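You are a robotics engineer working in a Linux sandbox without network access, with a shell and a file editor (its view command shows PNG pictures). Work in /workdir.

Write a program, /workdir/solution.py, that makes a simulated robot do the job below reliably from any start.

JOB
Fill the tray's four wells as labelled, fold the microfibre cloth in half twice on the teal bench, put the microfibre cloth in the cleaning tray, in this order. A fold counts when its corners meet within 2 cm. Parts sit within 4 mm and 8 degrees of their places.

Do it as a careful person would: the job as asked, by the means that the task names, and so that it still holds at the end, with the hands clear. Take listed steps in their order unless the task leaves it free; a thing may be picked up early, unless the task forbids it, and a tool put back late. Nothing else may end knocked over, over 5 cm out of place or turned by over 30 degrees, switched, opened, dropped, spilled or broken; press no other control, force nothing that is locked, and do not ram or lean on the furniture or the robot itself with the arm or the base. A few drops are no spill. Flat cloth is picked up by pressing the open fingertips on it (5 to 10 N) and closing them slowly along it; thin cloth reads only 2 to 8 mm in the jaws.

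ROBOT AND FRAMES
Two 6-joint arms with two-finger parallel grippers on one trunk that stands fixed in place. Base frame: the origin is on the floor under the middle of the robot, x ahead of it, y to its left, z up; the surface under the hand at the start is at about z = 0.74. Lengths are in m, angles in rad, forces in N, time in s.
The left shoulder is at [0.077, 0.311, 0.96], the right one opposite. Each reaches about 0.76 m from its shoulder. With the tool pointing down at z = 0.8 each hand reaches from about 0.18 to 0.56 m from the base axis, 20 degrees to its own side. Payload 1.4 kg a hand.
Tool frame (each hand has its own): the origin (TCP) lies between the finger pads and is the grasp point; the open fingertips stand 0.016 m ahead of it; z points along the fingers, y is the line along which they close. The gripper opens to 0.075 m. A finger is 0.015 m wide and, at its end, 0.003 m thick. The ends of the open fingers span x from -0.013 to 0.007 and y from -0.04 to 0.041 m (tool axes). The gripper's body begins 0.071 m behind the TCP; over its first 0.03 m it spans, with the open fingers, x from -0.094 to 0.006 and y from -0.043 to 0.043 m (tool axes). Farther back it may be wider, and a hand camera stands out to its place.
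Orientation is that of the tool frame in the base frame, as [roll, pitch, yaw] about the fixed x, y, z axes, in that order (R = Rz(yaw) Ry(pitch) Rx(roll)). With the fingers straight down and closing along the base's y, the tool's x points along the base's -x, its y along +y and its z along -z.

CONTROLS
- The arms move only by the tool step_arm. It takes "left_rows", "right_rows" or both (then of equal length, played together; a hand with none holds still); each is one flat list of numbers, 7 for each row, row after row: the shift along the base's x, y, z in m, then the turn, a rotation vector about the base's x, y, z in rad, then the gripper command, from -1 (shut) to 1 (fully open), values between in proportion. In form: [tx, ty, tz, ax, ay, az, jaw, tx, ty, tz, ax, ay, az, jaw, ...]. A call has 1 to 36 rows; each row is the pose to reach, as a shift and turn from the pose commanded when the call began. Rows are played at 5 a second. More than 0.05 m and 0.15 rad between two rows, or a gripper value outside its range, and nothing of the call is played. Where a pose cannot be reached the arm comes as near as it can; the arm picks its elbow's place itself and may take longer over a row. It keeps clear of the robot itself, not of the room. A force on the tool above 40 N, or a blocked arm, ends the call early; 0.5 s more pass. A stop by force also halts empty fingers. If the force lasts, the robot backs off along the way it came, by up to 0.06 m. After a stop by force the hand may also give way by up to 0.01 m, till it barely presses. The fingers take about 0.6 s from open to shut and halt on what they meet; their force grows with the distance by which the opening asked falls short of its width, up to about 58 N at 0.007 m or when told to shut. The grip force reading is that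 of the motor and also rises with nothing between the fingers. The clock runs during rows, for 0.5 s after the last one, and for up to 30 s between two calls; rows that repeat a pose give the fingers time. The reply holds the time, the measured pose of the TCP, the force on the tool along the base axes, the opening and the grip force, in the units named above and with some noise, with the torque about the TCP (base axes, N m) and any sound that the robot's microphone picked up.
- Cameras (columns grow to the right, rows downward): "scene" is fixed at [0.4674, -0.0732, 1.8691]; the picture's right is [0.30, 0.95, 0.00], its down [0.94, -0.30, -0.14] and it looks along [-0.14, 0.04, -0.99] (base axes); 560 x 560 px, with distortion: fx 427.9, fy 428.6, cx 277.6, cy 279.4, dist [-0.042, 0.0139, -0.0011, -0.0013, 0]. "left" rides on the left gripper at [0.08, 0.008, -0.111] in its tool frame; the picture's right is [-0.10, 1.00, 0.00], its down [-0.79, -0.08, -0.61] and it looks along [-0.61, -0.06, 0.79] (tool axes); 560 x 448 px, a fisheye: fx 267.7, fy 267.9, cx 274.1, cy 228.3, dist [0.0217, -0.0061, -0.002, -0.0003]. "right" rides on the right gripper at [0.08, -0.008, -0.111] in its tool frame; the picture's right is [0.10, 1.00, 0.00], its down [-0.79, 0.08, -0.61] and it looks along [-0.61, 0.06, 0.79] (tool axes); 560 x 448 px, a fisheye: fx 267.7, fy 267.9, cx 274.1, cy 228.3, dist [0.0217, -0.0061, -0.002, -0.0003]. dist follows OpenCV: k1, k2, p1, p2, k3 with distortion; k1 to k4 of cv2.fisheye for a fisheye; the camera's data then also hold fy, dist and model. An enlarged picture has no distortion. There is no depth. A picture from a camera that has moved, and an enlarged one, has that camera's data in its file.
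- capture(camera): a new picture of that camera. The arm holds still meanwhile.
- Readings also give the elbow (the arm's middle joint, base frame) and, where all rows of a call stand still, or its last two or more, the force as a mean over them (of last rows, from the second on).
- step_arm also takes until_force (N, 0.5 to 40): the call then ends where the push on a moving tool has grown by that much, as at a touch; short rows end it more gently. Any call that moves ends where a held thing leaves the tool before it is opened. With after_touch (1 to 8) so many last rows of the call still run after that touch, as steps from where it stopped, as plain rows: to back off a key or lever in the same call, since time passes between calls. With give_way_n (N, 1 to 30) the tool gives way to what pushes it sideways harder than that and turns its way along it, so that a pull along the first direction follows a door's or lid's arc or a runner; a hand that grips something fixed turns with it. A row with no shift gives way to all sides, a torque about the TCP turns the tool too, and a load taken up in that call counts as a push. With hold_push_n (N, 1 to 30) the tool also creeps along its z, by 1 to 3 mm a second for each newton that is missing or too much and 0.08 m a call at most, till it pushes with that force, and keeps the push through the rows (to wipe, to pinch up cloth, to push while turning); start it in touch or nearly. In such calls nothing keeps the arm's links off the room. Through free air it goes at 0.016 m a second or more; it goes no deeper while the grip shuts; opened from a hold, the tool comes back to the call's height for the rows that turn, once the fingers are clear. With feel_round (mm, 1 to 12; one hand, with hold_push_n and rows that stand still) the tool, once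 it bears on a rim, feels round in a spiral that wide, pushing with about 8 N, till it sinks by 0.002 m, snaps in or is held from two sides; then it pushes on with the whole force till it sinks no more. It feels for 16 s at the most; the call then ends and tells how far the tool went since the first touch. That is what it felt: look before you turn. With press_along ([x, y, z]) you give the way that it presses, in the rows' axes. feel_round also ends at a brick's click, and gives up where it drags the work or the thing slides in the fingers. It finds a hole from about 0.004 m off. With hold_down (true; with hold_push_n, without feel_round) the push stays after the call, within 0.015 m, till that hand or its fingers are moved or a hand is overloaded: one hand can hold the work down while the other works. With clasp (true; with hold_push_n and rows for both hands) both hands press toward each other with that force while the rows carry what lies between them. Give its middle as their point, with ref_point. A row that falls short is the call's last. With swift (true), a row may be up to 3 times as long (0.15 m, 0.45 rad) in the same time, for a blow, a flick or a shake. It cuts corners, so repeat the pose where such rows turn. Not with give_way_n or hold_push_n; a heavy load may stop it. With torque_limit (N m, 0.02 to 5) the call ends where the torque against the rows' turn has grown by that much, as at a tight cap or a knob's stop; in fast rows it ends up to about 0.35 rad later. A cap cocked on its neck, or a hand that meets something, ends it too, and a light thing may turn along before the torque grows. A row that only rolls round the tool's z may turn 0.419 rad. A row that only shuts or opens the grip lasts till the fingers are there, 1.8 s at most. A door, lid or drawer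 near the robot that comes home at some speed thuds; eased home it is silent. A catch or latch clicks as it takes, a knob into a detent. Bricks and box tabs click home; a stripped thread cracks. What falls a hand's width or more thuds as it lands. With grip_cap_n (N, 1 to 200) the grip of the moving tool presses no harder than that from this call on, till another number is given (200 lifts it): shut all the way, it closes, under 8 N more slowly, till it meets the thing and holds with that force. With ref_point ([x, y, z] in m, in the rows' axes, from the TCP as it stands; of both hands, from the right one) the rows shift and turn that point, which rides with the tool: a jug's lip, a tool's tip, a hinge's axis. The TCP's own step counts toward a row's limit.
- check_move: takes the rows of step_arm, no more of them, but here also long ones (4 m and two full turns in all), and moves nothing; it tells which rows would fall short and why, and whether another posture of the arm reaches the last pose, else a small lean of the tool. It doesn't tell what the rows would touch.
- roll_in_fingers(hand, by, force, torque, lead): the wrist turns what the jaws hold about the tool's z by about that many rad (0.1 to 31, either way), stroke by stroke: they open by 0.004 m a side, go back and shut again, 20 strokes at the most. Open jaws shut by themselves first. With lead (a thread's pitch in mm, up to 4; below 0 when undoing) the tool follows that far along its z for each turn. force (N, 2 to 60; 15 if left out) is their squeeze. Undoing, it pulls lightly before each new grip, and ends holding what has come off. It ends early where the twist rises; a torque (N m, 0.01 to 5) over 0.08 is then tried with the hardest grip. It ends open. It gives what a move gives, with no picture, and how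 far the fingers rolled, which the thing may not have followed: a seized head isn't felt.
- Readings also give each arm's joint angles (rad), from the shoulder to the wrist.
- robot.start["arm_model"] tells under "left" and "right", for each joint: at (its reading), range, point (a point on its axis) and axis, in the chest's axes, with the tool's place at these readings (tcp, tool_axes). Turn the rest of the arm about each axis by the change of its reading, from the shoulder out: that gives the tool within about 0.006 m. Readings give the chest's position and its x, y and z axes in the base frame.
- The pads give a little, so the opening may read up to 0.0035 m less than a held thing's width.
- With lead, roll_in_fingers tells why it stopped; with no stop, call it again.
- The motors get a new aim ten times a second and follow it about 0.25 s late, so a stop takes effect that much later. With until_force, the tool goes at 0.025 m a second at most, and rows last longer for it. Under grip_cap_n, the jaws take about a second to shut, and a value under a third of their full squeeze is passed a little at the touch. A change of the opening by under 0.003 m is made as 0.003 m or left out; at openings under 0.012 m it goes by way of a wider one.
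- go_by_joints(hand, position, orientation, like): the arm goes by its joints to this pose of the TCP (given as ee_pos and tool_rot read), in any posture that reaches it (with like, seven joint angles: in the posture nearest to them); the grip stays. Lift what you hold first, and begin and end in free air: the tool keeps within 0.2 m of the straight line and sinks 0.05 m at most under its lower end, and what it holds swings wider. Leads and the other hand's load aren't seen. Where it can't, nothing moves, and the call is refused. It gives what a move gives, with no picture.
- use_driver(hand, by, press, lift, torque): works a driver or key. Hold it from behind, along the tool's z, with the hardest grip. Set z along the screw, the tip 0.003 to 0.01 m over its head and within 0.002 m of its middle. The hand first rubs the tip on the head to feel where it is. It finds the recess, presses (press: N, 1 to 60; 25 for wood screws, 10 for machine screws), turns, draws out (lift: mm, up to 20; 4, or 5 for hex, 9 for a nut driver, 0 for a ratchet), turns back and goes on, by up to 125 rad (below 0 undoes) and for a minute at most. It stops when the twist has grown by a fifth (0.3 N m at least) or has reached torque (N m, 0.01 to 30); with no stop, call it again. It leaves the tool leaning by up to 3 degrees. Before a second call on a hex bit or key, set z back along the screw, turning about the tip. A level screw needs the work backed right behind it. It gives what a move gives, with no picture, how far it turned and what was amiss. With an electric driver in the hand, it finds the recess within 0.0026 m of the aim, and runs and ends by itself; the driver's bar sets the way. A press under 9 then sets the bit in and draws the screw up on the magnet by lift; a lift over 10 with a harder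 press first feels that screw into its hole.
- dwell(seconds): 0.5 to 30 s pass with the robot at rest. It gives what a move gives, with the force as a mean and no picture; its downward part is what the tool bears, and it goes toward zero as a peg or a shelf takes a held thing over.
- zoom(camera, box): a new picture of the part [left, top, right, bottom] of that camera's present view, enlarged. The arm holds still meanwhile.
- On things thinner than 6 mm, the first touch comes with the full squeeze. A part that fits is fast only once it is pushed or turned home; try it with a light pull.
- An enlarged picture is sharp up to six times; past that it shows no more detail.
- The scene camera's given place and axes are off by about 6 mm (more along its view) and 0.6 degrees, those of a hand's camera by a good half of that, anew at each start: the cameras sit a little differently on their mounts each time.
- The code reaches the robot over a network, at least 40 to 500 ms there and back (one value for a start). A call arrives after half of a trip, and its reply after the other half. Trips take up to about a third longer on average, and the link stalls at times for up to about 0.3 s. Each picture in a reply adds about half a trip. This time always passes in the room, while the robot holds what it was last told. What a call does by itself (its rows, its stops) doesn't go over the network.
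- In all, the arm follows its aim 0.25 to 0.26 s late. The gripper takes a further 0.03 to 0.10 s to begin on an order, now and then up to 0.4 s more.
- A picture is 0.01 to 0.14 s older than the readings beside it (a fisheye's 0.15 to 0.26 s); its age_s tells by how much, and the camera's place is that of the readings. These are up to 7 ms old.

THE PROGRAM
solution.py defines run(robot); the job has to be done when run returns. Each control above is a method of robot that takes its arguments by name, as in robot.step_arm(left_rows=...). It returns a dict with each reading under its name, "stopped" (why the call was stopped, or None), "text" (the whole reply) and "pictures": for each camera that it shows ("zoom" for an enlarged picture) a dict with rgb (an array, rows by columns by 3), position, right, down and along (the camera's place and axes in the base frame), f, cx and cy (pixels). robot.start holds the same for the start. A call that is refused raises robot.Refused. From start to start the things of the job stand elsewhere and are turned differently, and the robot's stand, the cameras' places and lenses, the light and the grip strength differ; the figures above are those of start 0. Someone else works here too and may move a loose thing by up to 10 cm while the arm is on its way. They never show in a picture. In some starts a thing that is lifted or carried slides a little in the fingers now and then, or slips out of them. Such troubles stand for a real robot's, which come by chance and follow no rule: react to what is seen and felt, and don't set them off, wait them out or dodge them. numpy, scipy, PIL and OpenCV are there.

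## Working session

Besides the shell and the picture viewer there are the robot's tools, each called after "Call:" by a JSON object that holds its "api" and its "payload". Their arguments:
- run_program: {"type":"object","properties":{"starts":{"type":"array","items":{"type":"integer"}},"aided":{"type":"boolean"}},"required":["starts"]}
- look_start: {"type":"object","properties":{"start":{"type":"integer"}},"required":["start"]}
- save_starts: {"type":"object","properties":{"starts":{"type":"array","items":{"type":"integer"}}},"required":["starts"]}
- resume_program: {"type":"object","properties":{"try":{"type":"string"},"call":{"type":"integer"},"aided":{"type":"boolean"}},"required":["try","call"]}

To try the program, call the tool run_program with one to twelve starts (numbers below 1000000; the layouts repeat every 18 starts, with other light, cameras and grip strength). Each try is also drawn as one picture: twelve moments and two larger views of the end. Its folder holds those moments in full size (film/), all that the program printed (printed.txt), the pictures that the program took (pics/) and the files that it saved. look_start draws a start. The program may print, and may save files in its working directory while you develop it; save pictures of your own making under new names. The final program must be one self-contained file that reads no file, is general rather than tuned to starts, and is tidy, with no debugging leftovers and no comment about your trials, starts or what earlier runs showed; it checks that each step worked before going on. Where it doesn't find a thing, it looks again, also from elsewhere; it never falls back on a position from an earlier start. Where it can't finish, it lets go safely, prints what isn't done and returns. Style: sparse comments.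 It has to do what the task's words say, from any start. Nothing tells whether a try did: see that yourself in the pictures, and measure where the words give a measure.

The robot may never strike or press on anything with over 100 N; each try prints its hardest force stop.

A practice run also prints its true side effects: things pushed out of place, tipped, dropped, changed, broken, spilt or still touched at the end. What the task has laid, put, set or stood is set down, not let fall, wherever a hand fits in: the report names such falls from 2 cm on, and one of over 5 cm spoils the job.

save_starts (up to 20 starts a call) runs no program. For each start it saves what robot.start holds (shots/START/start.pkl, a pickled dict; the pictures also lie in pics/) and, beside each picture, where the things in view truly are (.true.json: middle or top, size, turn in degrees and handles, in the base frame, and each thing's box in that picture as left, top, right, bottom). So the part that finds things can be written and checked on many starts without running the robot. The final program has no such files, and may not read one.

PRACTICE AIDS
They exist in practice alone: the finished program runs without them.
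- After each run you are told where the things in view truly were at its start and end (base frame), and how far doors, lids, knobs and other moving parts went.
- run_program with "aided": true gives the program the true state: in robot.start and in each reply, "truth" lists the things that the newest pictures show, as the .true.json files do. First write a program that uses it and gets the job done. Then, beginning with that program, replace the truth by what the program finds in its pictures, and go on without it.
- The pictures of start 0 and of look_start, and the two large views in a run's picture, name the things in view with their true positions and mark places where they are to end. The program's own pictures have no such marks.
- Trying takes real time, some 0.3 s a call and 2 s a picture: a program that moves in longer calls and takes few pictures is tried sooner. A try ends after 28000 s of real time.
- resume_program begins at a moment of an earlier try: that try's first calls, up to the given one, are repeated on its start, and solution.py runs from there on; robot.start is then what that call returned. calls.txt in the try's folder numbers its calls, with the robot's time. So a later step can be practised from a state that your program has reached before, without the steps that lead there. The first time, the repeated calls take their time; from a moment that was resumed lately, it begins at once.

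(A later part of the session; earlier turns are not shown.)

```bash
cd /workdir; cat src/10_base.py src/20_cam.py
```

```text
"""Fill the tray's wells, fold the cloth twice and lay it in the tray.

The scene camera maps the specks in the bench top. The hand cameras find themselves
on that map, which gives each arm's joint errors; all moves are planned in true poses.
"""
import cv2
import numpy as np
from scipy import ndimage
from scipy.optimize import least_squares
from scipy.spatial import cKDTree
from scipy.spatial.transform import Rotation

BENCH = 0.74
UP = np.array([0.0, 0.0, 1.0])
DOWN = np.diag([-1.0, 1.0, -1.0])
OPEN = 0.075
TIP = 0.016
JOINTS = [0, 1, 3, 4, 5, 6]


class Trouble(Exception):
    """A step that did not work."""


class OutOfReach(Trouble):
    """A move that the arm cannot make."""


# ---------------------------------------------------------------- geometry

def rot(v):
    return cv2.Rodrigues(np.asarray(v, float))[0]


def rotvec(R):
    return Rotation.from_matrix(R).as_rotvec()


def nearest_rotation(M):
    u, _, v = np.linalg.svd(np.asarray(M, float))
    return u @ v


def norm(v):
    return np.linalg.norm(v, axis=-1)


def unit(v):
    v = np.asarray(v, float)
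    return v / (norm(v)[..., None] + 1e-12)


def wrap(a):
    return (a + np.pi) % (2 * np.pi) - np.pi


def heading(a):
    return np.array([np.cos(a), np.sin(a), 0.0])


def bearing(v):
    return np.arctan2(v[1], v[0])


def at(p, z):
    return np.array([p[0], p[1], z])


def tool(yaw, tilt=0.0):
    """Fingers down, leaning by tilt toward the heading yaw, closing across it."""
    return rot([0, 0, yaw]) @ rot([0, -tilt, 0]) @ DOWN


def yaw_tilt(R):
    yaw = bearing(np.cross(R[:, 1], UP))
    return yaw, np.arctan2(R[:, 2] @ heading(yaw), -R[2, 2])


def skew(v):
    return np.cross(np.eye(3), np.asarray(v)[..., None, :])


def line(a, b, step=0.025, turn=0.1, rows=1):
    """Poses (position, rotation, opening) from after a up to b."""
    w = rotvec(b[1] @ a[1].T)
    n = int(max(rows, np.ceil(norm(b[0] - a[0]) / step), np.ceil(norm(w) / turn)))
    return [(a[0] + (b[0] - a[0]) * s, rot(w * s) @ a[1], a[2] + (b[2] - a[2]) * s)
            for s in np.arange(1, n + 1) / n]


def route(poses, **pace):
    return [p for a, b in zip(poses, poses[1:]) for p in line(a, b, **pace)]


class Chain:
    """Kinematics of one arm."""

    def __init__(self, model, chest):
        self.q0 = np.array(model['at'])[JOINTS]
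        self.limits = np.array(model['range'])[JOINTS]
        self.points = np.array(model['point'])[JOINTS] + chest
        self.axes = unit(np.array(model['axis'])[JOINTS])
        self.p0 = np.array(model['tcp']) + chest
        self.R0 = nearest_rotation(np.array(model['tool_axes']).T)

    def frames(self, q):
        R, t, points, axes = np.eye(3), np.zeros(3), [], []
        for point, axis, angle in zip(self.points, self.axes, q - self.q0):
            points.append(R @ point + t)
            axes.append(R @ axis)
            R = R @ rot(axis * angle)
            t = points[-1] - R @ point
        return R @ self.p0 + t, R @ self.R0, np.array(points), np.array(axes)

    def pose(self, q):
        return self.frames(q)[:2]

    def solve(self, p, R, q):
        """Joint angles for a pose, and how far they miss it."""
        for _ in range(30):
            now, turned, points, axes = self.frames(q)
            miss = np.r_[p - now, 0.2 * rotvec(R @ turned.T)]
            if np.abs(miss).max() < 3e-5:
                break
            J = np.vstack([np.cross(axes, now - points).T, 0.2 * axes.T])
            step = np.linalg.solve(J.T @ J + 1e-5 * np.eye(6), J.T @ miss)
            q = q + step * min(1.0, 0.4 / np.abs(step).max())
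            q[2] = max(q[2], 0.3)
        return q, norm(miss)

    def load(self, q):
        """Rough gravity torque on each joint."""
        p, _, points, axes = self.frames(q)
        centres = [points[0], (points[1] + points[2]) / 2, (points[2] + points[3]) / 2,
                   points[4], points[5], 0.7 * points[5] + 0.3 * p]
        masses = np.array([0.0, 1.2, 0.9, 0.4, 0.35, 0.7])
        levers = np.triu(np.ones((6, 6)))[..., None] * (np.array(centres) - points[:, None])
        return (axes * np.cross(masses @ levers, -9.8 * UP)).sum(1)


# ---------------------------------------------------------------- cameras

class View:
    """A picture with its camera."""

    def __init__(self, picture):
        self.rgb = picture['rgb']
        self.p = np.array(picture['position'], float)
        self.R = nearest_rotation(np.array([picture[k] for k in ('right', 'down', 'along')]).T)
        self.f = np.array([picture['f'], picture.get('fy', picture['f'])])
        self.c = np.array([picture['cx'], picture['cy']])
        self.model = picture.get('model')
        self.k = np.array(picture.get('dist', []), float)
        self.hand = None

    def _distort(self, x):
        if self.model != 'radial':
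            return x
        k, a, b = self.k, x[..., :1], x[..., 1:]
        r = np.minimum(a * a + b * b, 2.0)
        tangent = [2 * k[2] * a * b + k[3] * (r + 2 * a * a), 2 * k[3] * a * b + k[2] * (r + 2 * b * b)]
        return x * (1 + k[0] * r + k[1] * r ** 2 + k[4] * r ** 3) + np.concatenate(tangent, -1)

    def _fisheye(self, t):
        return 1 + sum(k * t ** (2 * i + 2) for i, k in enumerate(self.k))

    def project(self, points):
        X = (np.asarray(points, float) - self.p) @ self.R
        if self.model == 'fisheye':
            t = np.minimum(np.arctan2(norm(X[..., :2]), X[..., 2]), 1.6)[..., None]
            x = unit(X[..., :2]) * t * self._fisheye(t)
        else:
            x = self._distort(X[..., :2] / np.maximum(X[..., 2:], 1e-3))
        return x * self.f + self.c

    def rays(self, pixels):
        """Directions in the camera's axes."""
        d = (np.asarray(pixels, float) - self.c) / self.f
        if self.model == 'fisheye':
            t = r = norm(d)[..., None]
            for _ in range(6):
                t = r / self._fisheye(t)
            return np.concatenate([unit(d) * np.sin(t), np.cos(t)], -1)
        x = d
        for _ in range(6):
            x = x + d - self._distort(x)
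        return unit(np.concatenate([x, np.ones_like(x[..., :1])], -1))

    def ground(self, pixels, z=BENCH):
        d = self.rays(pixels) @ self.R.T
        return self.p + d * (z - self.p[2]) / np.minimum(d[..., 2:], -1e-3)

    def inside(self, pixels, margin=0):
        size = np.array(self.rgb.shape[1::-1])
        ok = ((pixels >= margin) & (pixels <= size - 1 - margin)).all(-1)
        return ok & (norm(pixels - self.c) < 285 - margin) if self.model == 'fisheye' else ok

    def box(self, points, margin=4):
        """A square zoom box round some points."""
        px = self.project(points).reshape(-1, 2)
        size = np.array(self.rgb.shape[1::-1]) - 1
        half = np.clip(np.ptp(px, axis=0).max() / 2 + margin, 35, size.min() / 2)
        mid = np.clip((px.min(0) + px.max(0)) / 2, half, size - half)
        return [int(v) for v in np.r_[mid - half, mid + half]]


def sample(image, pixels):
    flat = np.asarray(pixels, np.float32).reshape(-1, 2)
    padded = np.zeros((-(-len(flat) // 1000) * 1000, 2), np.float32)
    padded[:len(flat)] = flat
    out = cv2.remap(image, padded.reshape(-1, 1000, 2), None, cv2.INTER_LINEAR, borderMode=cv2.BORDER_REPLICATE)
    return out.reshape(len(padded), -1)[:len(flat)].reshape(np.shape(pixels)[:-1] + image.shape[2:])


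def channels(rgb, blur=3):
    return np.moveaxis(cv2.medianBlur(rgb, blur).astype(np.float32) + 2, -1, 0)


def teal(rgb):
    r, g, b = channels(rgb, 5)
    return (r < 0.82 * g) & (b > 0.75 * g) & (b < 1.4 * g) & (g > 40)


def specks(rgb, least):
    """Light and dark specks in the bench top: pixels and signed strengths."""
    bench = ndimage.binary_closing(teal(rgb), iterations=2).astype(np.uint8)
    bench = cv2.erode(bench, np.ones((11, 11), np.uint8), borderValue=0) > 0
    if bench.sum() < 500:
        return np.zeros((0, 2)), np.zeros(0)
    grey = np.log(rgb.astype(np.float32) @ np.float32([0.3, 0.4, 0.3]) + 8)
    d = cv2.GaussianBlur(grey, (0, 0), 1.1) - cv2.GaussianBlur(grey, (0, 0), 2.2)
    d /= 1.48 * np.median(np.abs(d[bench])) + 1e-6
    size = np.abs(d)
    y, x = np.nonzero(bench & (size > least) & (size >= cv2.dilate(size, np.ones((7, 7), np.uint8))))
    xx = d[y, x + 1] + d[y, x - 1] - 2 * d[y, x]
    yy = d[y + 1, x] + d[y - 1, x] - 2 * d[y, x]
    xy = (d[y + 1, x + 1] + d[y - 1, x - 1] - d[y + 1, x - 1] - d[y - 1, x + 1]) / 4
    round_ = xx * yy - xy ** 2 > 0.13 * (xx + yy) ** 2
    x, y, xx, yy = x[round_], y[round_], xx[round_], yy[round_]
    return np.c_[x - (d[y, x + 1] - d[y, x - 1]) / (2 * xx), y - (d[y + 1, x] - d[y - 1, x]) / (2 * yy)], d[y, x]


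def bench_hits(p, R, rays, pivot):
    """Where rays meet the bench, and how that follows a shift and a turn about pivot."""
    w = rays @ R.T
    fall = np.minimum(w[:, 2], -0.05)
    reach = (BENCH - p[2]) / fall
    hits = p + w * reach[:, None]
    A = np.tile(np.eye(3)[:2], (len(w), 1, 1))
    A[:, :, 2] = -w[:, :2] / fall[:, None]
    return hits[:, :2], np.concatenate([A, -A @ skew(hits - pivot)], 2), reach


def moved(p, R, x, pivot):
    return pivot + x[:3] + rot(x[3:]) @ (p - pivot), rot(x[3:]) @ R


class SpeckMap:
    """The bench's specks as the scene camera sees them."""

    def __init__(self, view):
        self.p, self.R = view.p, view.R
        self.rays, self.signs = np.zeros((0, 3)), np.zeros(0)
        self.place(self.p, self.R)

    def place(self, p, R):
        self.p, self.R = p, R
        self.xy, self.J, _ = bench_hits(p, R, self.rays, p)
        self.tree = cKDTree(np.c_[self.xy, self.signs])

    def add(self, view):
        pixels, strength = specks(view.rgb, 4.5)
        rays, signs = view.rays(pixels), np.sign(strength)
        new = self.tree.query(np.c_[bench_hits(self.p, self.R, rays, self.p)[0], signs])[0] > 0.002
        self.rays, self.signs = np.vstack([self.rays, rays[new]]), np.r_[self.signs, signs[new]]
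        self.place(self.p, self.R)

    def _search(self, hits, J, noise, signs, prior, beam=120):
        """Beam search over the pairings of specks, with a Kalman update for each."""
        X, P, score = np.zeros((1, 6)), prior[None], np.zeros(1)
        for hit, Ji, N, sign in zip(hits, J, noise, signs):
            guess = hit + X @ Ji.T
            PJ = P @ Ji.T
            S = Ji @ PJ + 2 * N
            W = np.linalg.inv(S)
            k = 24 if len(X) < beam else 6
            e = self.xy[self.tree.query(np.c_[guess, np.full(len(X), sign)], k)[1]] - guess[:, None]
            gain = np.log(6.4e-5) - 0.5 * (np.log(np.linalg.det(S))[:, None] + np.einsum('bki,bij,bkj->bk', e, W, e))
            gain = (np.c_[gain, np.full(len(X), np.log(0.4))] + score[:, None]).ravel()
            best = np.argsort(-gain)[:beam]
            b, c = np.divmod(best, k + 1)
            K = (PJ @ W)[b] * (c < k)[:, None, None]
            X = X[b] + np.einsum('bij,bj->bi', K, e[b, np.minimum(c, k - 1)])
            P, score = P[b] - K @ PJ[b].transpose(0, 2, 1), gain[best]
        return X[0], P[0], score[0]

    def locate(self, view, pivot, shift, turn):
        """The camera's true pose, its information, and how it follows the scene camera's pose."""
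        pixels, strength = specks(view.rgb, 3.8)
        if len(pixels) < 6 or len(self.xy) < 100:
            return None
        rays, signs = view.rays(pixels), np.sign(strength)
        hits, J, reach = bench_hits(view.p, view.R, rays, pivot)
        usable = (reach < 0.5) & (np.abs(J[:, :, 2]).max(1) < 3) & (self.tree.query(np.c_[hits, signs])[0] < 0.04)
        keep = [i for i in np.argsort(-np.minimum(np.abs(strength), 9) / np.sqrt(reach)) if usable[i]]
        if len(keep) < 6:
            return None
        rays, signs, hits, J, reach = rays[keep], signs[keep], hits[keep], J[keep], reach[keep]
        noise = J[:, :, :3] @ J[:, :, :3].transpose(0, 2, 1) * (reach[:, None, None] * 0.0026) ** 2
        noise += np.eye(2) * 0.0004 ** 2
        prior = np.diag(np.repeat([shift, turn], 3) ** 2)
        x, C, score = self._search(hits[:45], J[:45], noise[:45], signs[:45], prior)
        if score < (25 if turn > 0.02 else 12):
            return None
        guess = hits + J @ x
        for _ in range(5):
            match = self.tree.query(np.c_[guess, signs])[1]
            e = self.xy[match] - guess
            good = np.einsum('ni,nij,nj->n', e, np.linalg.inv(noise + J @ C @ J.transpose(0, 2, 1)), e) < 8
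            p, R = moved(view.p, view.R, x, pivot)
            hits, J, _ = bench_hits(p, R, rays, pivot + x[:3])
            JW = J[good].transpose(0, 2, 1) @ np.linalg.inv(noise[good])
            info = (JW @ J[good]).sum(0)
            C = np.linalg.inv(info + np.linalg.inv(prior))
            dx = C @ (np.einsum('nij,nj->i', JW, (self.xy[match] - hits)[good]) - np.linalg.solve(prior, x))
            x = np.r_[x[:3] + dx[:3], rotvec(rot(dx[3:]) @ rot(x[3:]))]
            guess = hits + J @ dx
        if good.sum() < 8:
            return None
        return moved(view.p, view.R, x, pivot), C, C @ (JW @ self.J[match[good]]).sum(0)
```

```bash
cd /workdir; cat src/30_arm.py
```

```text
# ---------------------------------------------------------------- arms

# An arm's errors: joint offsets, sag under load and backlash, the camera's seat, and the
# tool's shift in the middle of its work space, where the readings are nearly right.
ERROR_MEAN = np.r_[0, -0.005, 0, 0, 0, 0, 0, 0.0007, 0, 0.0073, 0.007, 0,
                   -0.003, -0.0017, -0.0004, -0.0008, -0.003, -0.0018, np.zeros(9)]
ERROR_SPREAD = np.r_[0.008, 0.01, 0.01, 0.065, 0.05, 0.06, 1e-5, 0.0005, 0.0007, 0.003, 0.005, 0.003,
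                     np.full(6, 0.001), np.full(3, 0.0006), np.full(3, 0.005), np.full(3, 0.0012)]
SCENE_SPREAD = np.array([0.006, 0.006, 0.012, 0.01, 0.01, 0.01])
WOBBLE = np.diag(np.repeat([0.0006, 0.0025], 3) ** 2)
FRICTION = np.array([0.008, 0.024, 0.021, 0.021, 0.019, 0.015])
STIFFNESS = np.array([80.0, 80.0, 80.0, 10.0, 10.0, 10.0])
FINGER_APEX = np.array([0.0058, 0.0395, 0.0160])


class Arm:
    def __init__(self, name, start):
        self.name, self.side = name, 1 if name == 'left' else -1
        self.chain = Chain(start['arm_model'][name], np.array(start['chest position']))
        self.shoulder = self.chain.points[0]
        self.read(start)
        middle = self.chain.solve(np.array([0.4, 0.3 * self.side, 0.85]), DOWN, self.q)[0]
        self.middle = middle, np.array([np.ones(6), self.chain.load(middle), np.zeros(6)])
        self.fixes = []
        self.adopt(ERROR_MEAN)
        self.aim, self.jaw = self.q.copy(), self.opening
        self.way, self.droop = np.zeros(6), np.zeros(6)
        self.plain = View(start['pictures'][name])
        p, R = self.chain.pose(self.q)
        self.mount = R.T @ (self.plain.p - p), R.T @ self.plain.R

    def read(self, reply):
        p = np.array(reply[self.name + '_ee_pos'])
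        R = Rotation.from_euler('xyz', reply[self.name + '_tool_rot']).as_matrix()
        q = np.array(reply[self.name + '_joint angles'])[JOINTS]
        exact, miss = self.chain.solve(p, R, q)
        self.q = exact if miss < 1e-3 and np.abs(exact - q).max() < 0.01 else q
        self.opening = reply[self.name + '_opening']
        self.grip = reply[self.name + '_grasp_force']
        self.force = np.array(reply[self.name + '_ft_force'])

    def adopt(self, errors):
        self.errors, self.shift = errors, np.zeros(3)
        p, _, self.middle_gradient = self.model(*self.middle)
        self.shift = self.chain.pose(self.middle[0])[0] - p + errors[24:]

    def terms(self):
        return np.array([np.ones(6), self.chain.load(self.q), np.tanh((self.aim - self.q - self.droop) / 0.005)])

    def model(self, q, terms):
        """The tool's true pose at these readings, and its gradient by the joints' errors."""
        p, R, points, axes = self.chain.frames(q + (terms * self.errors[:18].reshape(3, 6)).sum(0))
        J = np.vstack([np.cross(axes, p - points).T, axes.T])
        return p + self.shift, R, np.hstack([J * term for term in terms])

    def pose(self):
        return self.model(self.q, self.terms())[:2]

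    def state(self):
        return (*self.pose(), self.jaw)

    def camera(self, p, R):
        return p + R @ (self.mount[0] + self.errors[18:21]), R @ rot(self.errors[21:24]) @ self.mount[1]

    def view_from(self, p, R):
        self.plain.p, self.plain.R = self.camera(p, R)
        return self.plain

    def joints(self, p, R, near=None):
        """Readings at which the tool truly has this pose, or None."""
        if near is None:
            swing = self.side * -bearing(p - self.shoulder)
            roll = wrap(yaw_tilt(R)[0] - bearing(p - self.shoulder))
            near = np.array([swing, 0.8, 1.2, 1.0, 1.57, self.side * roll])
        q, miss = self.chain.solve(p - self.shift, R, near + self.errors[:6])
        q = q - self.errors[:6] - self.errors[6:12] * self.chain.load(q)
        room = np.minimum(q - self.chain.limits[:, 0], self.chain.limits[:, 1] - q)
        return q if miss < 5e-4 and room.min() > 0.02 and q[2] > 0.38 else None

    def misfit(self, fix):
        """How far a camera fix lies from the error model, and the model's gradient."""
        p, R, J = self.model(fix['q'], fix['terms'])
        J[:3] -= self.middle_gradient[:3]
        cp, cR = self.camera(p, R)
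        turn = fix['pose'][1] @ cR.T
        miss = np.r_[fix['pose'][0] + turn @ (p - cp) - p, rotvec(turn)]
        seat = np.block([[R, skew(cp - p) @ R], [np.zeros((3, 3)), R]])
        return miss, np.hstack([J, seat, np.eye(6)[:, :3]])

    def strain(self, force):
        """The lead of the joints that makes the tool push with this force."""
        p, _, points, axes = self.chain.frames(self.q)
        return np.cross(axes, p - points) @ force / STIFFNESS

    def aims(self, path):
        """Joint aims for a path: each joint is led by its friction."""
        q, way, out = self.q, np.clip((self.aim - self.q - self.droop) / FRICTION, -1, 1), []
        for p, R, jaw in path:
            target = self.joints(p, R, q)
            if target is None:
                raise OutOfReach(f'the {self.name} hand cannot reach {np.round(p, 2)}')
            step = target - q
            way = np.where(np.abs(step) > 0.0015, np.sign(step), way)
            aim = target + self.droop + way * (FRICTION - self.errors[12:18])
            out.append((np.clip(aim, self.chain.limits[:, 0] + 0.002, self.chain.limits[:, 1] - 0.002), jaw))
            q = target
        return out


def finger_shift(view, mount):
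    """Shift and roll of the camera's seat that put the open fingertips where they are seen."""
    p, R = mount
    centre = FINGER_APEX * [1, 0, 1]
    across = np.array([0.0, 1.0, 0.0])
    sight = unit((centre - p) * [1, 0, 1])
    back = np.cross(across, sight)
    back *= -np.sign(back[2])
    view.p, view.R = p, R
    span, found = np.arange(-0.012, 0.012, 0.0001), []
    grey = cv2.GaussianBlur(view.rgb.astype(np.float32).mean(2), (0, 0), 0.6)
    for side in (-1, 1):
        grid = centre + (side * FINGER_APEX[1] + span)[None, :, None] * across + span[:, None, None] * back
        patch = sample(grey, view.project(grid))
        dark, light = np.percentile(patch[-30:], 10), np.median(patch[:120])
        labels = ndimage.label(patch < (dark + light) / 2)[0]
        finger = labels == np.bincount(labels[-1], minlength=2)[1:].argmax() + 1
        rows = np.nonzero(finger.sum(1) >= 10)[0]
        if light < 1.5 * dark + 8 or len(rows) < 50 or rows[0] < 30:
            return None
        y, x = np.nonzero(finger[rows[0]:rows[0] + 30])
        if not 700 < len(x) < 1500:
            return None
        found.append([side * FINGER_APEX[1] + span[0] + 0.0001 * x.mean(), span[0] + 0.0001 * (rows[0] + y.mean())])
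    (y0, h0), (y1, h1) = found
    scale = 2 * FINGER_APEX[1] / (y1 - y0)
    seen = centre + (y0 + y1) / 2 * across + ((h0 + h1) / 2 - 0.0017) * back
    roll = rot(np.cross(unit((y1 - y0) * across + (h1 - h0) * back), across))
    return np.r_[centre - scale * roll @ (seen - p) - p, rotvec(roll)]


class Rig:
    """The robot, moved and read in true poses."""

    def __init__(self, robot):
        self.robot = robot
        self.left, self.right = self.arms = [Arm(name, robot.start) for name in ('left', 'right')]
        self.scene = View(robot.start['pictures']['scene'])
        self.map = SpeckMap(self.scene)
        self.calibrated = False

    def send(self, aims, free=True, **options):
        """Play joint aims; returns why the robot stopped, if it did."""
        count = max(len(a) for a in aims.values())
        steps = [{arm: (arm.aim, arm.jaw) for arm in aims}]
        for i in range(count):
            last, goal = steps[-1], {arm: a[min(i, len(a) - 1)] for arm, a in aims.items()}
            parts = 1
            for arm in aims:
                (p0, R0), (p1, R1) = arm.chain.pose(last[arm][0]), arm.chain.pose(goal[arm][0])
                parts = max(parts, int(norm(p1 - p0) / 0.044) + 1, int(norm(rotvec(R1 @ R0.T)) / 0.135) + 1)
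            steps += [{arm: (last[arm][0] + (goal[arm][0] - last[arm][0]) * k / parts, goal[arm][1]) for arm in aims}
                      for k in range(1, parts + 1)]
        for chunk in np.array_split(np.array(steps[1:]), -(-(len(steps) - 1) // 36)):
            rows = {}
            for arm in aims:
                p0, R0 = arm.chain.pose(arm.aim)
                poses = [(*arm.chain.pose(step[arm][0]), step[arm][1]) for step in chunk]
                rows[arm.name + '_rows'] = [float(v) for p, R, jaw in poses for v in
                                            (*(p - p0), *rotvec(R @ R0.T), np.clip(2 * jaw / OPEN - 1, -1, 1))]
            reply = self.robot.step_arm(**rows, **options)
            stop = reply['stopped'] or ('out of reach' if 'out of reach' in reply['text'] else None)
            for arm in self.arms:
                before = arm.q
                arm.read(reply)
                if arm in aims:
                    self._track(arm, before, [step[arm] for step in chunk], stop, free and not options)
                elif stop and 'measured one' in stop and f'{arm.name} hand' in stop:
                    arm.aim = arm.q.copy()
            if stop:
                return stop
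        return None

    @staticmethod
    def _track(arm, before, steps, stop, free):
        """Keep account of the commanded joints and of how far the arm droops below them."""
        start, (arm.aim, arm.jaw) = arm.aim, steps[-1]
        if stop and "row's line" in stop:
            here = arm.chain.pose(arm.q)[0]
            ends = [start] + [step[0] for step in steps]
            dense = [a + (b - a) * s for a, b in zip(ends, ends[1:]) for s in np.linspace(0, 1, 10)]
            arm.aim = min(dense, key=lambda q: norm(arm.chain.pose(q)[0] - here))
        elif stop:
            arm.aim = arm.q.copy()
        elif free:
            lag = arm.aim - arm.q - arm.droop
            last_step = steps[-1][0] - ([start] + [s[0] for s in steps if np.any(s[0] != steps[-1][0])])[-1]
            led = (np.abs(arm.q - before) > 0.003) & (lag * last_step > 0) & (np.abs(lag) > 0.4 * FRICTION)
            arm.droop += np.where(led | (np.abs(lag) > FRICTION), 0.7 * (lag - np.sign(lag) * FRICTION), 0)
        if stop:
            arm.jaw = arm.opening if steps[-1][1] > arm.opening else max(steps[-1][1], 0.0)

    def play(self, paths, rest=1, **options):
        aims = {}
        for arm, path in paths.items():
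            before = path[-2] if len(path) > 1 else arm.state()
            ease = [line(before, path[-1], 1, 1, 10)[i] for i in (5, 8, 9)]
            far = norm(path[-1][0] - before[0]) > 0.008 or norm(rotvec(path[-1][1] @ before[1].T)) > 0.03
            aims[arm] = arm.aims(path[:-1] + ease if far else path)
        count = max(len(a) for a in aims.values()) + rest
        return self.send({arm: a + a[-1:] * (count - len(a)) for arm, a in aims.items()}, **options)

    def move(self, arm, p=None, R=None, jaw=None, step=0.025, **options):
        now = arm.state()
        goal = [a if b is None else b for a, b in zip(now, (p, R, jaw))]
        return self.play({arm: line(now, goal, step)}, **options)

    def settle(self, goals, within=0.001, tries=4):
        """Nudge hands onto their poses."""
        for _ in range(tries):
            off = {arm: goal for arm, goal in goals.items() if norm(arm.pose()[0] - goal[0]) > within
                   or norm(rotvec(goal[1] @ arm.pose()[1].T)) > 8 * within}
            if not off:
                return
            self.play({arm: [(*goal[:2], arm.jaw)] for arm, goal in off.items()})

    def swing(self, goals):
        """Go by the joints through free air."""
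        aims = {}
        for arm, (p, R, jaw) in goals.items():
            q = arm.joints(p, R)
            if q is None:
                raise OutOfReach(f'the {arm.name} hand cannot reach {np.round(p, 2)}')
            q = q + arm.droop + np.sign(q - arm.q) * FRICTION
            n = max(2, int(np.abs(q - arm.aim).max() / 0.085) + 2)
            shares = np.sin(np.linspace(0, np.pi / 2, n + 1)[1:]) * 0.5 + np.arange(1, n + 1) / n * 0.5
            aims[arm] = [(arm.aim + (q - arm.aim) * s, jaw) for s in (*shares, 1, 1)]
        return self.send(aims)

    def grip(self, jaws, rows=3, rest=2, **options):
        return self.send({arm: [(arm.aim, arm.jaw + (jaw - arm.jaw) * min(1, k / rows)) for k in range(1, rows + rest + 1)]
                          for arm, jaw in jaws.items()}, **options)

    def overhead(self, points=None):
        """The scene camera's picture, or the part of it round some points."""
        if points is None:
            view = View(self.robot.capture(camera='scene')['pictures']['scene'])
        else:
            view = View(self.robot.zoom(camera='scene', box=self.scene.box(points))['pictures']['zoom'])
        view.p, view.R = self.map.p, self.map.R
        return view

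    def look(self, arm, points=None):
        """A hand camera's picture, whole (which also refines the arm's model) or round some points."""
        if points is None:
            view = View(self.robot.capture(camera=arm.name)['pictures'][arm.name])
        else:
            box = arm.view_from(*arm.pose()).box(points)
            view = View(self.robot.zoom(camera=arm.name, box=box)['pictures']['zoom'])
        view.p, view.R = arm.camera(*arm.pose())
        if points is None:
            spread = (0.004, 0.015) if len(arm.fixes) > 2 else (0.006, 0.06)
            found = self.map.locate(view, arm.pose()[0], *spread)
            if found:
                arm.fixes.append(dict(q=arm.q, terms=arm.terms(), pose=found[0], C=found[1], follows=found[2],
                                      pivot=arm.pose()[0]))
                del arm.fixes[14:-30]
                self.fit([arm])
                view.p, view.R = arm.camera(*arm.pose())
        view.hand = (*arm.pose(), arm.opening)
        return view

    def fit(self, arms):
        """Fit the arms' errors to their fixes; until calibrated, the scene camera's pose too."""
        size = len(ERROR_MEAN)
        spread = np.r_[np.tile(ERROR_SPREAD, len(arms)), SCENE_SPREAD * (1e-4 if self.calibrated else 1)]
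        scene = np.zeros(6)
        for _ in range(2 if self.calibrated else 4):
            H = np.diag(spread ** -2.0)
            g = -H @ np.concatenate([arm.errors - ERROR_MEAN for arm in arms] + [scene])
            for i, arm in enumerate(arms):
                for fix in arm.fixes:
                    miss, J = arm.misfit(fix)
                    miss = miss + fix['follows'] @ scene
                    A = np.zeros((6, len(spread)))
                    A[:, i * size:(i + 1) * size], A[:, -6:] = J, -fix['follows']
                    W = np.linalg.inv(fix['C'] + WOBBLE)
                    if self.calibrated:
                        W /= max(1.0, miss @ W @ miss / 15)
                    H, g = H + A.T @ W @ A, g + A.T @ W @ miss
            step = np.linalg.solve(H, g)
            for i, arm in enumerate(arms):
                arm.adopt(arm.errors + step[i * size:(i + 1) * size])
            scene = scene + step[-6:]
        return scene

    def park(self, *arms):
        self.rise(*arms)
        self.swing({arm: (np.array([0.13, 0.57 * arm.side, 1.0]), tool(1.2 * arm.side, 0.3), arm.jaw) for arm in arms})

    def rise(self, *arms, height=0.93):
        """Lift hands straight up, drawing in and leaning out as far as the reach needs."""
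        paths = {}
        for arm in arms:
            path = [arm.state()]
            while path[-1][0][2] < height - 0.005:
                p, R, jaw = path[-1]
                out = unit(at(p - arm.shoulder, 0))
                ways = [(p + 0.02 * UP - pull * out, rot(lean * np.cross(out, UP)) @ R, jaw)
                        for pull, lean in ((0, 0), (0, 0.04), (0.01, 0.06), (0.025, 0.08), (-0.01, -0.06))]
                way = next((w for w in ways if arm.joints(w[0], w[1]) is not None), None)
                if way is None:
                    break
                path.append(way)
            if len(path) > 1:
                paths[arm] = path[1:]
        if paths:
            self.play(paths, rest=0)

    def survey(self):
        """Add the bench's specks within reach to the map."""
        self.scene = whole = self.overhead()
        bench = teal(whole.rgb)
        half = 0.21 * whole.f[0] / (whole.p[2] - BENCH)
        pixels = np.argwhere(bench)[::37, ::-1]
        places = whole.ground(pixels)
        pixels = pixels[(places[:, 0] < 0.9) & (np.abs(places[:, 1]) < 0.58)]
        total = len(pixels)
        while len(pixels) > 0.04 * total:
            centres = np.clip(pixels[::7], half, np.array(bench.shape[::-1]) - 1 - half)
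            covered = np.abs(pixels[None] - centres[:, None]).max(2) < half - 2
            best = covered.sum(1).argmax()
            if not covered[best].any():
                break
            box = [int(v) for v in np.r_[centres[best] - half, centres[best] + half]]
            self.map.add(View(self.robot.zoom(camera='scene', box=box)['pictures']['zoom']))
            pixels = pixels[~covered[best]]

    def calibrate(self):
        """Find the arms' joint errors, the cameras' seats and the scene camera's true pose."""
        self.park(*self.arms)
        self.survey()
        seats = {arm: [] for arm in self.arms}
        stations = [(0.40, 0.33, 0.93, -0.5, 0.25), (0.55, 0.27, 0.92, 0.1, 0.55), (0.47, 0.15, 0.91, 0.5, 0.35),
                    (0.44, 0.17, 0.90, -0.9, 0.15), (0.34, 0.19, 0.91, 0.0, 0.05), (0.50, 0.20, 0.90, -0.2, 0.35),
                    (0.48, 0.28, 0.91, -0.7, 0.35), (0.38, 0.22, 0.92, 0.3, 0.2)]
        for n, (x, y, z, yaw, tilt) in enumerate(stations):
            if n >= 5 and all(len(arm.fixes) >= 4 and len(seats[arm]) >= 2 for arm in self.arms):
                break
            self.swing({arm: (np.array([x, y * arm.side, z]), tool(yaw * arm.side, tilt), OPEN) for arm in self.arms})
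            for arm in self.arms:
                self.look(arm)
                if len(seats[arm]) < 3:
                    p, R = arm.pose()
                    seat = finger_shift(self.look(arm, p + np.array([[0, 0.052, TIP], [0, -0.052, TIP]]) @ R.T), arm.mount)
                    if seat is not None:
                        seats[arm].append(seat)
        for arm in self.arms:
            if len(arm.fixes) < 3:
                raise Trouble(f'the {arm.name} camera does not find the bench')
            if seats[arm]:
                seat = np.median(seats[arm], axis=0)
                arm.mount = arm.mount[0] + seat[:3], rot(seat[3:]) @ arm.mount[1]
        scene = self.fit(self.arms)
        self.map.place(*moved(self.map.p, self.map.R, scene, self.map.p))
        self.scene.p, self.scene.R = self.map.p, self.map.R
        for arm in self.arms:
            for fix in arm.fixes:
                fix['pose'] = moved(*fix['pose'], fix['follows'] @ scene, fix['pivot'])
        self.calibrated = True
```

```bash
cd /workdir; cat src/60_sheet.py src/70_fold.py; cat harness.py exp.py mont.py show.sh build.sh
```

```text
# ---------------------------------------------------------------- seeing the cloth

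def yellow(rgb):
    r, g, b = channels(rgb)
    return (b < 0.7 * g) & (g > 0.66 * r) & (g < 1.04 * r) & (r > 35)


def cloth_mask(view):
    mask = ndimage.binary_opening(yellow(view.rgb))
    labels, count = ndimage.label(mask)
    if not count:
        return mask
    return ndimage.binary_fill_holes(labels == np.bincount(labels.ravel())[1:].argmax() + 1)


def outline(view, z=BENCH + 0.001):
    """The cloth's outline on the bench, counter-clockwise, or None."""
    mask = cloth_mask(view)
    if mask.sum() < 200:
        return None
    fine = cv2.resize(cv2.GaussianBlur(mask.astype(np.float32), (0, 0), 0.6), None, fx=2, fy=2) > 0.4
    contour = max(cv2.findContours(fine.astype(np.uint8), cv2.RETR_EXTERNAL, cv2.CHAIN_APPROX_NONE)[0], key=len)
    points = view.ground(contour[:, 0] / 2 - 0.25, z)
    return points if cv2.contourArea(points[:, :2].astype(np.float32), True) > 0 else points[::-1]


def sharp_corner(points, outward):
    """The outline's corner that sticks out farthest in a direction."""
    i = np.argmax(points @ outward)
    ring = np.roll(points, -i, 0)
    lines = []
    for side in (ring[:len(ring) // 2], ring[:len(ring) // 2:-1]):
        reach = np.maximum.accumulate(norm(side - ring[0]))
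        near = side[(reach > 0.003) & (reach < 0.016), :2]
        if len(near) < 5:
            return ring[0]
        lines.append((near.mean(0), np.linalg.svd(near - near.mean(0), full_matrices=False)[2][0]))
    (a, u), (b, v) = lines
    M = np.array([u, -v]).T
    if abs(np.linalg.det(M)) < 0.5:
        return ring[0]
    corner = at(a + u * np.linalg.solve(M, b - a)[0], ring[0, 2])
    return corner if norm(corner - ring[0]) < 0.005 else ring[0]


def quad(points, ahead=0.0):
    """Corners near left, near right, far right and far left, as seen along the heading ahead."""
    turn = np.radians(cv2.minAreaRect(points[:, :2].astype(np.float32) * 1000)[2])
    turn = ahead + wrap(4 * (turn - ahead)) / 4
    return np.array([sharp_corner(points, heading(turn + k * np.pi / 4)) for k in (3, 5, 7, 1)])


# ---------------------------------------------------------------- handling the cloth

LAYER = 0.0013


def left_of(ahead):
    return heading(ahead + np.pi / 2)


def toe(R):
    """From the TCP to the fingertips' lowest point."""
    return R @ [np.clip(0.0015 - 0.08 * R[2, 0], -0.004, 0.007), 0.0, 0.0155]


def bear_down(rig, poses, force, rest=2):
    """Bring hands down onto poses and push there; returns the aims that do so."""
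    aims = {}
    for arm, (p, R) in poses.items():
        steps = arm.aims(line(arm.state(), (p, R, arm.jaw), 0.006))
        (last, jaw), push = steps[-1], arm.strain(-force * UP)
        aims[arm] = steps + [(last + push * min(1, k / 3), jaw) for k in range(1, 4 + rest)]
    rig.send(aims, free=False)
    return {arm: steps[-1][0] for arm, steps in aims.items()}


def land(rig, spots, jaw, force):
    """Press the fingertips on spots, given with the hands' rotations."""
    poses = {arm: (spot - toe(R), R) for arm, (spot, R) in spots.items()}
    rig.play({arm: route([arm.state(), (p + 0.03 * UP, R, jaw)]) + line((p + 0.03 * UP, R, jaw), (p + 0.007 * UP, R, jaw), 0.008)
              for arm, (p, R) in poses.items()})
    rig.settle({arm: (p + 0.006 * UP, R) for arm, (p, R) in poses.items()}, 0.0015, 2)
    return bear_down(rig, poses, force)


def gather(rig, aims, rows=10):
    """Close the fingers slowly while they push; a stop drops the push, so it is put back."""
    for _ in range(4):
        stop = rig.send({arm: [(aim, arm.opening)] + [(aim, arm.opening * max(0, 1 - k / rows)) for k in range(1, rows + 4)]
                         for arm, aim in aims.items()}, free=False)
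        if not stop:
            return
        rows = 4


class Grip:
    """Hands on one edge of the cloth, moved as one."""

    def __init__(self, rig, arms, ahead):
        self.rig = rig
        poses = {arm: arm.pose() for arm in arms}
        middle = np.mean([p + toe(R) for p, R in poses.values()], axis=0)
        back = rot(-ahead * UP)
        self.seats = {arm: (back @ (p - middle), back @ R) for arm, (p, R) in poses.items()}
        self.station = np.r_[middle, ahead, 0.0]

    def poses(self, station):
        """A station is the fingertips' middle, the cloth's heading and the fingers' lean along it."""
        turn = rot(station[3] * UP) @ rot([0, -station[4], 0])
        return {arm: (station[:3] + turn @ p, turn @ R) for arm, (p, R) in self.seats.items()}

    def reaches(self, station):
        return all(arm.joints(p + 0.006 * unit(p - arm.shoulder), R) is not None
                   for arm, (p, R) in self.poses(station).items())

    def carry(self, stations, step=0.02, rest=1):
        """Go through stations, leaning more where the reach needs it."""
        rows = [self.station]
        for goal in stations:
            change = goal - rows[-1]
            count = int(max(norm(change[:3]) / step, np.abs(change[3:]).max() / 0.07)) + 1
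            rows += list(rows[-1] + change * np.arange(1, count + 1)[:, None] / count)
        rows = np.array(rows[1:])
        for row in rows:
            while not self.reaches(row) and row[4] < 1.1:
                row[4] += 0.05
        apart = np.abs(np.arange(len(rows))[:, None] - np.arange(len(rows)))
        rows[:, 4] = (rows[:, 4] - 0.07 * apart).max(1)
        stop = self.rig.play({arm: [(*self.poses(row)[arm], arm.jaw) for row in rows] for arm in self.seats}, rest)
        self.station = rows[-1]
        return stop
import pickle, numpy as np, time, traceback, os, glob
np.set_printoptions(precision=4,suppress=True,linewidth=200)
def say(*a):
    with open('dev.txt','a') as f: print(*a,file=f)
class Spy:
    def __init__(s,r): s.r=r; s.start=r.start; s.Refused=r.Refused; s.n=0; s.truth={}; s.t=0; s.keep(r.start)
    def keep(s,x):
        for t in x.get('truth',[]) or []: s.truth[t['name']]=t
        s.t=x.get('t',s.t)
    def __getattr__(s,name):
        if name.startswith('__'): raise AttributeError(name)
        f=getattr(s.r,name)
        def g(**k):
            x=f(**k); s.n+=1; s.keep(x); s.last=x
            extra=[l for l in x['text'].split('\n') if not l.startswith(('t:','left_','right_','chest','left joints','right joints','taken','every row')) and 'times;' not in l]
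            if extra: say(f'   [{s.n} {name} t={s.t}]',extra)
            return x
        return g
def checkpoint(obj,rig,tag):
    r=rig.robot; rig.robot=None
    pickle.dump(obj,open(f'cp_{tag}.pkl','wb')); rig.robot=r
    say('CHECKPOINT',tag,'call',r.n,'t',r.t)
def restore(robot,path):
    obj=pickle.load(open('/workdir/runs/'+path,'rb')); rig=getattr(obj,'rig',obj); rig.robot=Spy(robot)
    return obj
def save(view,name):
    import cv2
    cv2.imwrite(name+'.png',view.rgb[...,::-1])
def st(arm,tag=''):
    from core import yaw_tilt
    p,R=arm.pose()
    say(f'{tag} {arm.name[0]} p',p,'yt',np.round(np.degrees(yaw_tilt(R)),1),'roll %.1f'%np.degrees(R[2,1]),'F',arm.force,'open %.1f g %.1f'%(arm.opening*1e3,arm.grip),'lag',np.round((arm.aim-arm.q)*1e3))
def corners(rig): return np.array(rig.robot.truth['microfibre cloth']['own_corners'])
import sys; sys.path.insert(0,'/workdir')
from core import *
from harness import *
def zoom_tips(rig,a,tag,r=0.05):
    P,R=a.pose(); save(rig.look(a,P+np.array([[r,r,0.016],[-r,-r,0.016]])@R.T),tag)
def low(R): return TIP*-R[2,2]+0.005*abs(R[2,0])
def pinch(rig,goals,w,force=7,rows=10,top=0.742,tag='p'):
    rig.play({a:line(a.state(),(at(p,0.79),R,w)) for a,(p,R) in goals.items()})
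    rig.settle({a:(at(p,0.79),R) for a,(p,R) in goals.items()},0.002,2)
    rig.play({a:line(a.state(),(at(p,top+low(R)-0.001),R,w),0.012) for a,(p,R) in goals.items()},free=False)
    for a in goals: st(a,'down')
    lead={a:a.aim+a.strain(-force*UP) for a in goals}
    s=rig.send({a:[(a.aim+(lead[a]-a.aim)*k/4,w) for k in (1,2,3,4,4)] for a in goals},free=False)
    for a in goals: st(a,'press'); zoom_tips(rig,a,tag+'_0'+a.name[0])
    for _ in range(3):
        s=rig.send({a:[(lead[a],a.jaw)]*2+[(lead[a],a.jaw*(1-k/rows)) for k in range(1,rows+1)]+[(lead[a],0)]*2 for a in goals},free=False)
        for a in goals: st(a,'pinch')
        if not s: break
        rows=5
    for a in goals: zoom_tips(rig,a,tag+'_1'+a.name[0])
def gaps(C): return np.round(norm(C[:,None]-C[None])*1e3).astype(int)[np.triu_indices(4,1)]
def report(rig,tag,pts=None):
    v=rig.overhead(); C=corners(rig); c=C.mean(0); t=rig.robot.truth['microfibre cloth']
    c=np.array(t['centre']); v=rig.overhead(c+np.array([[0.17,0.17,0],[-0.17,-0.17,0],[0.17,-0.17,0],[-0.17,0.17,0]])); save(v,tag)
    say(tag,np.round(C*1e3).astype(int).tolist(),"top",t["top_z"])
    return C
def drag(rig,goals,w,force=7,top=0.743,step=0.008):
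    rig.play({a:line(a.state(),(at(p,0.79),R,w)) for a,(p,q,R) in goals.items()})
    rig.settle({a:(at(p,0.79),R) for a,(p,q,R) in goals.items()},0.002,2)
    rig.play({a:line(a.state(),(at(p,top+low(R)-0.001),R,w),0.012) for a,(p,q,R) in goals.items()},free=False)
    lead={a:a.strain(-force*UP) for a in goals}
    s=rig.send({a:[(a.aim+lead[a]*k/4,w) for k in (1,2,3,4,4)] for a in goals},free=False)
    for a in goals: st(a,'press')
    aims={}
    for a,(p,q,R) in goals.items():
        P=a.pose()[0]; path=a.aims(line((P,R,w),(at(q,P[2]),R,w),step))
        aims[a]=[(x+lead[a]*1.3,j) for x,j in path+path[-1:]*2]
    rig.send(aims,free=False)
    for a in goals: st(a,'dragged')
    rig.play({a:line(a.state(),(at(a.pose()[0],0.81),a.pose()[1],w),0.012) for a in goals})
def sweep(rig,a,edge,inward,yaw,w=0.04,gap=0.006,force=6,thick=0.003,share=1.0,tilt=0.0,rows=10,tag='s',extra=0.0):
    R=tool(yaw,tilt); across=R[:,1]*np.sign(R[:,1]@inward)
    R=rot(np.cross(across,UP)*((thick+extra)/w))@R
    p=edge+across*(w/2-gap)
    rig.move(a,at(p,0.79),R,w); rig.settle({a:(at(p,0.79),R)},0.0015,2)
    rig.play({a:line(a.state(),(at(p,BENCH+thick/2+low(R)-0.0015),R,w),0.012)},free=False); st(a,'down')
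    lead=a.strain(-force*UP)
    rig.send({a:[(a.aim+lead*k/4,w) for k in (1,2,3,4,4)]},free=False); st(a,'press'); zoom_tips(rig,a,tag+'0')
    P=a.pose()[0]; q0=a.joints(P,R,a.q); base=a.aim.copy()
    for part in ((1,rows//2+1),(rows//2+1,rows+1)):
        aims=[]
        for k in range(*part):
            s=k/rows; dq=a.joints(P+across*share*s*w/2,R,a.q)-q0
            aims.append((base+dq,w*(1-s)))
        rig.send({a:aims+aims[-1:]*2},free=False); st(a,'close'); zoom_tips(rig,a,tag+str(part[0]))
    rig.send({a:[(a.aim,0)]*3},free=False); st(a,'shut')
def low(R): return max(0.0155*-R[2,2]-x*R[2,0] for x in (-0.004,0.007))
def scoop(rig,goals,w=0.042,gap=0.005,force=6,thick=0.0013,share=0.0,rows=8,tag='s',stages=1,extra=0.0,pics=True):
    plan={}
    for a,(edge,inward,R) in goals.items():
        across=R[:,1]*np.sign(R[:,1]@inward)
        R=rot(np.cross(across,UP)*((thick+extra)/w))@R
        plan[a]=(edge+across*(w/2-gap)-at(R[:,2],0)*TIP,R,across)
    rig.play({a:line(a.state(),(at(p,0.775),R,w)) for a,(p,R,_) in plan.items()})
    rig.settle({a:(at(p,0.775),R) for a,(p,R,_) in plan.items()},0.0015,2)
    rig.play({a:line(a.state(),(at(p,BENCH+thick/2+low(R)),R,w),0.012) for a,(p,R,_) in plan.items()},free=False)
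    for a in plan: say('   off',np.round((a.pose()[0]-plan[a][0])[:2]*1e3,1))
    rig.send({a:[(a.aim+a.strain(-force*UP)*k/3,w) for k in (1,2,3,3)] for a in plan},free=False)
    base={}
    for a,(p,R,across) in plan.items():
        st(a,'press'); P=a.pose()[0]
        if pics: zoom_tips(rig,a,tag+a.name[0]+'0',0.04)
        base[a]=(a.aim.copy(),a.joints(P+across*share*w/2,R,a.q)-a.joints(P,R,a.q))
    for n,part in enumerate(np.array_split(np.arange(1,rows+1),stages)):
        ks=list(part)+[part[-1]]*3
        s=rig.send({a:[(b+dq*k/rows,w*(1-k/rows)) for k in ks] for a,(b,dq) in base.items()},free=False)
        for _ in range(3):
            if not s: break
            k=part[-1]
            s=rig.send({a:[(b+dq*(1-a.opening/w),a.opening)]*2+[(b+dq*k/rows,w*(1-k/rows))]*4 for a,(b,dq) in base.items()},free=False)
        for a in plan:
            st(a,'close')
            if pics: zoom_tips(rig,a,tag+a.name[0]+str(n+1),0.04)
def sheet(rig,c=None,ahead=0):
    if c is None: c=outline(rig.overhead()).mean(0)
    v=rig.overhead(c+np.array([[0.2,0.2,0],[-0.2,-0.2,0],[0.2,-0.2,0],[-0.2,0.2,0]]))
    return quad(outline(v),ahead)
def press(rig,a,p,R,force=5,w=0.0,top=0.743,hold=5):
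    rig.move(a,at(p,0.79),R,w); rig.play({a:line(a.state(),(at(p,top+low(R)),R,w),0.012)},free=False)
    rig.send({a:[(a.aim+a.strain(-force*UP)*min(1,k/3),w) for k in range(1,3+hold)]},free=False); st(a,'press')
    rig.move(a,at(p,0.80),R,w)
def variant():
    return int(os.getcwd().split('start')[-1])//18
def side_view(rig,a,c,tag):
    p=np.array([c[0]-0.02,c[1]+a.side*0.24,0.86]); R=tool(-a.side*np.pi/2,0.85)
    try: rig.swing({a:(p,R,OPEN)}); save(rig.look(a),tag)
    except Trouble as e: say(e)
def guarded(f):
    def run(robot):
        try: f(robot)
        except Exception: say(traceback.format_exc()[-700:])
    return run
def pinch2(rig,goals,w,force=7,rows=10,top=0.7413,tag='p',pics=True):
    plan={a:(p-at(R[:,2],0)*TIP,R) for a,(p,R) in goals.items()}
    z=lambda R,h: top+low(R)+h
    rig.play({a:line(a.state(),(at(p,z(R,0.025)),R,w)) for a,(p,R) in plan.items()})
    rig.play({a:line(a.state(),(at(p,z(R,0.006)),R,w),0.008) for a,(p,R) in plan.items()})
    rig.settle({a:(at(p,z(R,0.005)),R) for a,(p,R) in plan.items()},0.0012,3)
    rig.send({a:[(a.aim+(a.joints(at(a.pose()[0],z(R,0)),a.pose()[1],a.q)-a.q+a.strain(-force*UP))*k/4,w) for k in (1,2,3,4,4)] for a,(p,R) in plan.items()},free=False)
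    for a,(p,R) in plan.items():
        say('   off',a.name,np.round((a.pose()[0]-p)@R[:,1]*1e3,1)); st(a,'press')
    base={a:a.aim.copy() for a in plan}
    s=rig.send({a:[(base[a],w*(1-k/rows)) for k in list(range(1,rows+1))+[rows]*3] for a in plan},free=False)
    for _ in range(3):
        if not s: break
        s=rig.send({a:[(base[a],a.opening)]*2+[(base[a],a.opening/2)]+[(base[a],0)]*4 for a in plan},free=False)
    for a in plan:
        st(a,'shut')
        if pics: zoom_tips(rig,a,tag+a.name[0],0.04)
def mism(C,ey): return np.round([(C[0]-C[1])@ey*1e3,(C[3]-C[2])@ey*1e3,(C[0]-C[1])@np.cross(ey,UP)*1e3,(C[3]-C[2])@np.cross(ey,UP)*1e3])
import sys
from PIL import Image, ImageDraw
def mont(files,out,cols=2,scale=1.0):
    ims=[Image.open(f).convert('RGB') for f in files]
    ims=[i.resize((int(i.width*scale),int(i.height*scale)),Image.LANCZOS) for i in ims]
    w=max(i.width for i in ims);h=max(i.height for i in ims)
    M=Image.new('RGB',(w*cols,h*((len(ims)+cols-1)//cols)))
    d=ImageDraw.Draw(M)
    for k,i in enumerate(ims):
        M.paste(i,(w*(k%cols),h*(k//cols))); d.text((w*(k%cols)+3,h*(k//cols)+3),files[k].split('/')[-1],fill=(255,0,0))
    M.save(out)
if __name__=='__main__':
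    mont(sys.argv[4:],sys.argv[1],int(sys.argv[2]),float(sys.argv[3]))
#!/bin/bash
for r in "$@"; do echo "== $r"; grep -vE "^  File|^    [a-z~^]|^\^" /workdir/runs/$r/dev.txt | sed -E 's/lag.*//' | cut -c1-${W:-170}; done
#!/bin/bash
cd /workdir
cat src/[1-8]*.py > core.py
```

```bash
cd /workdir/runs/024_start1; python ../../mont.py /workdir/tmp/m.png 4 0.6 b60.png b20.png c0.png c1.png h60.png h20.png i0.png i1.png
```

```text
(no output)
```

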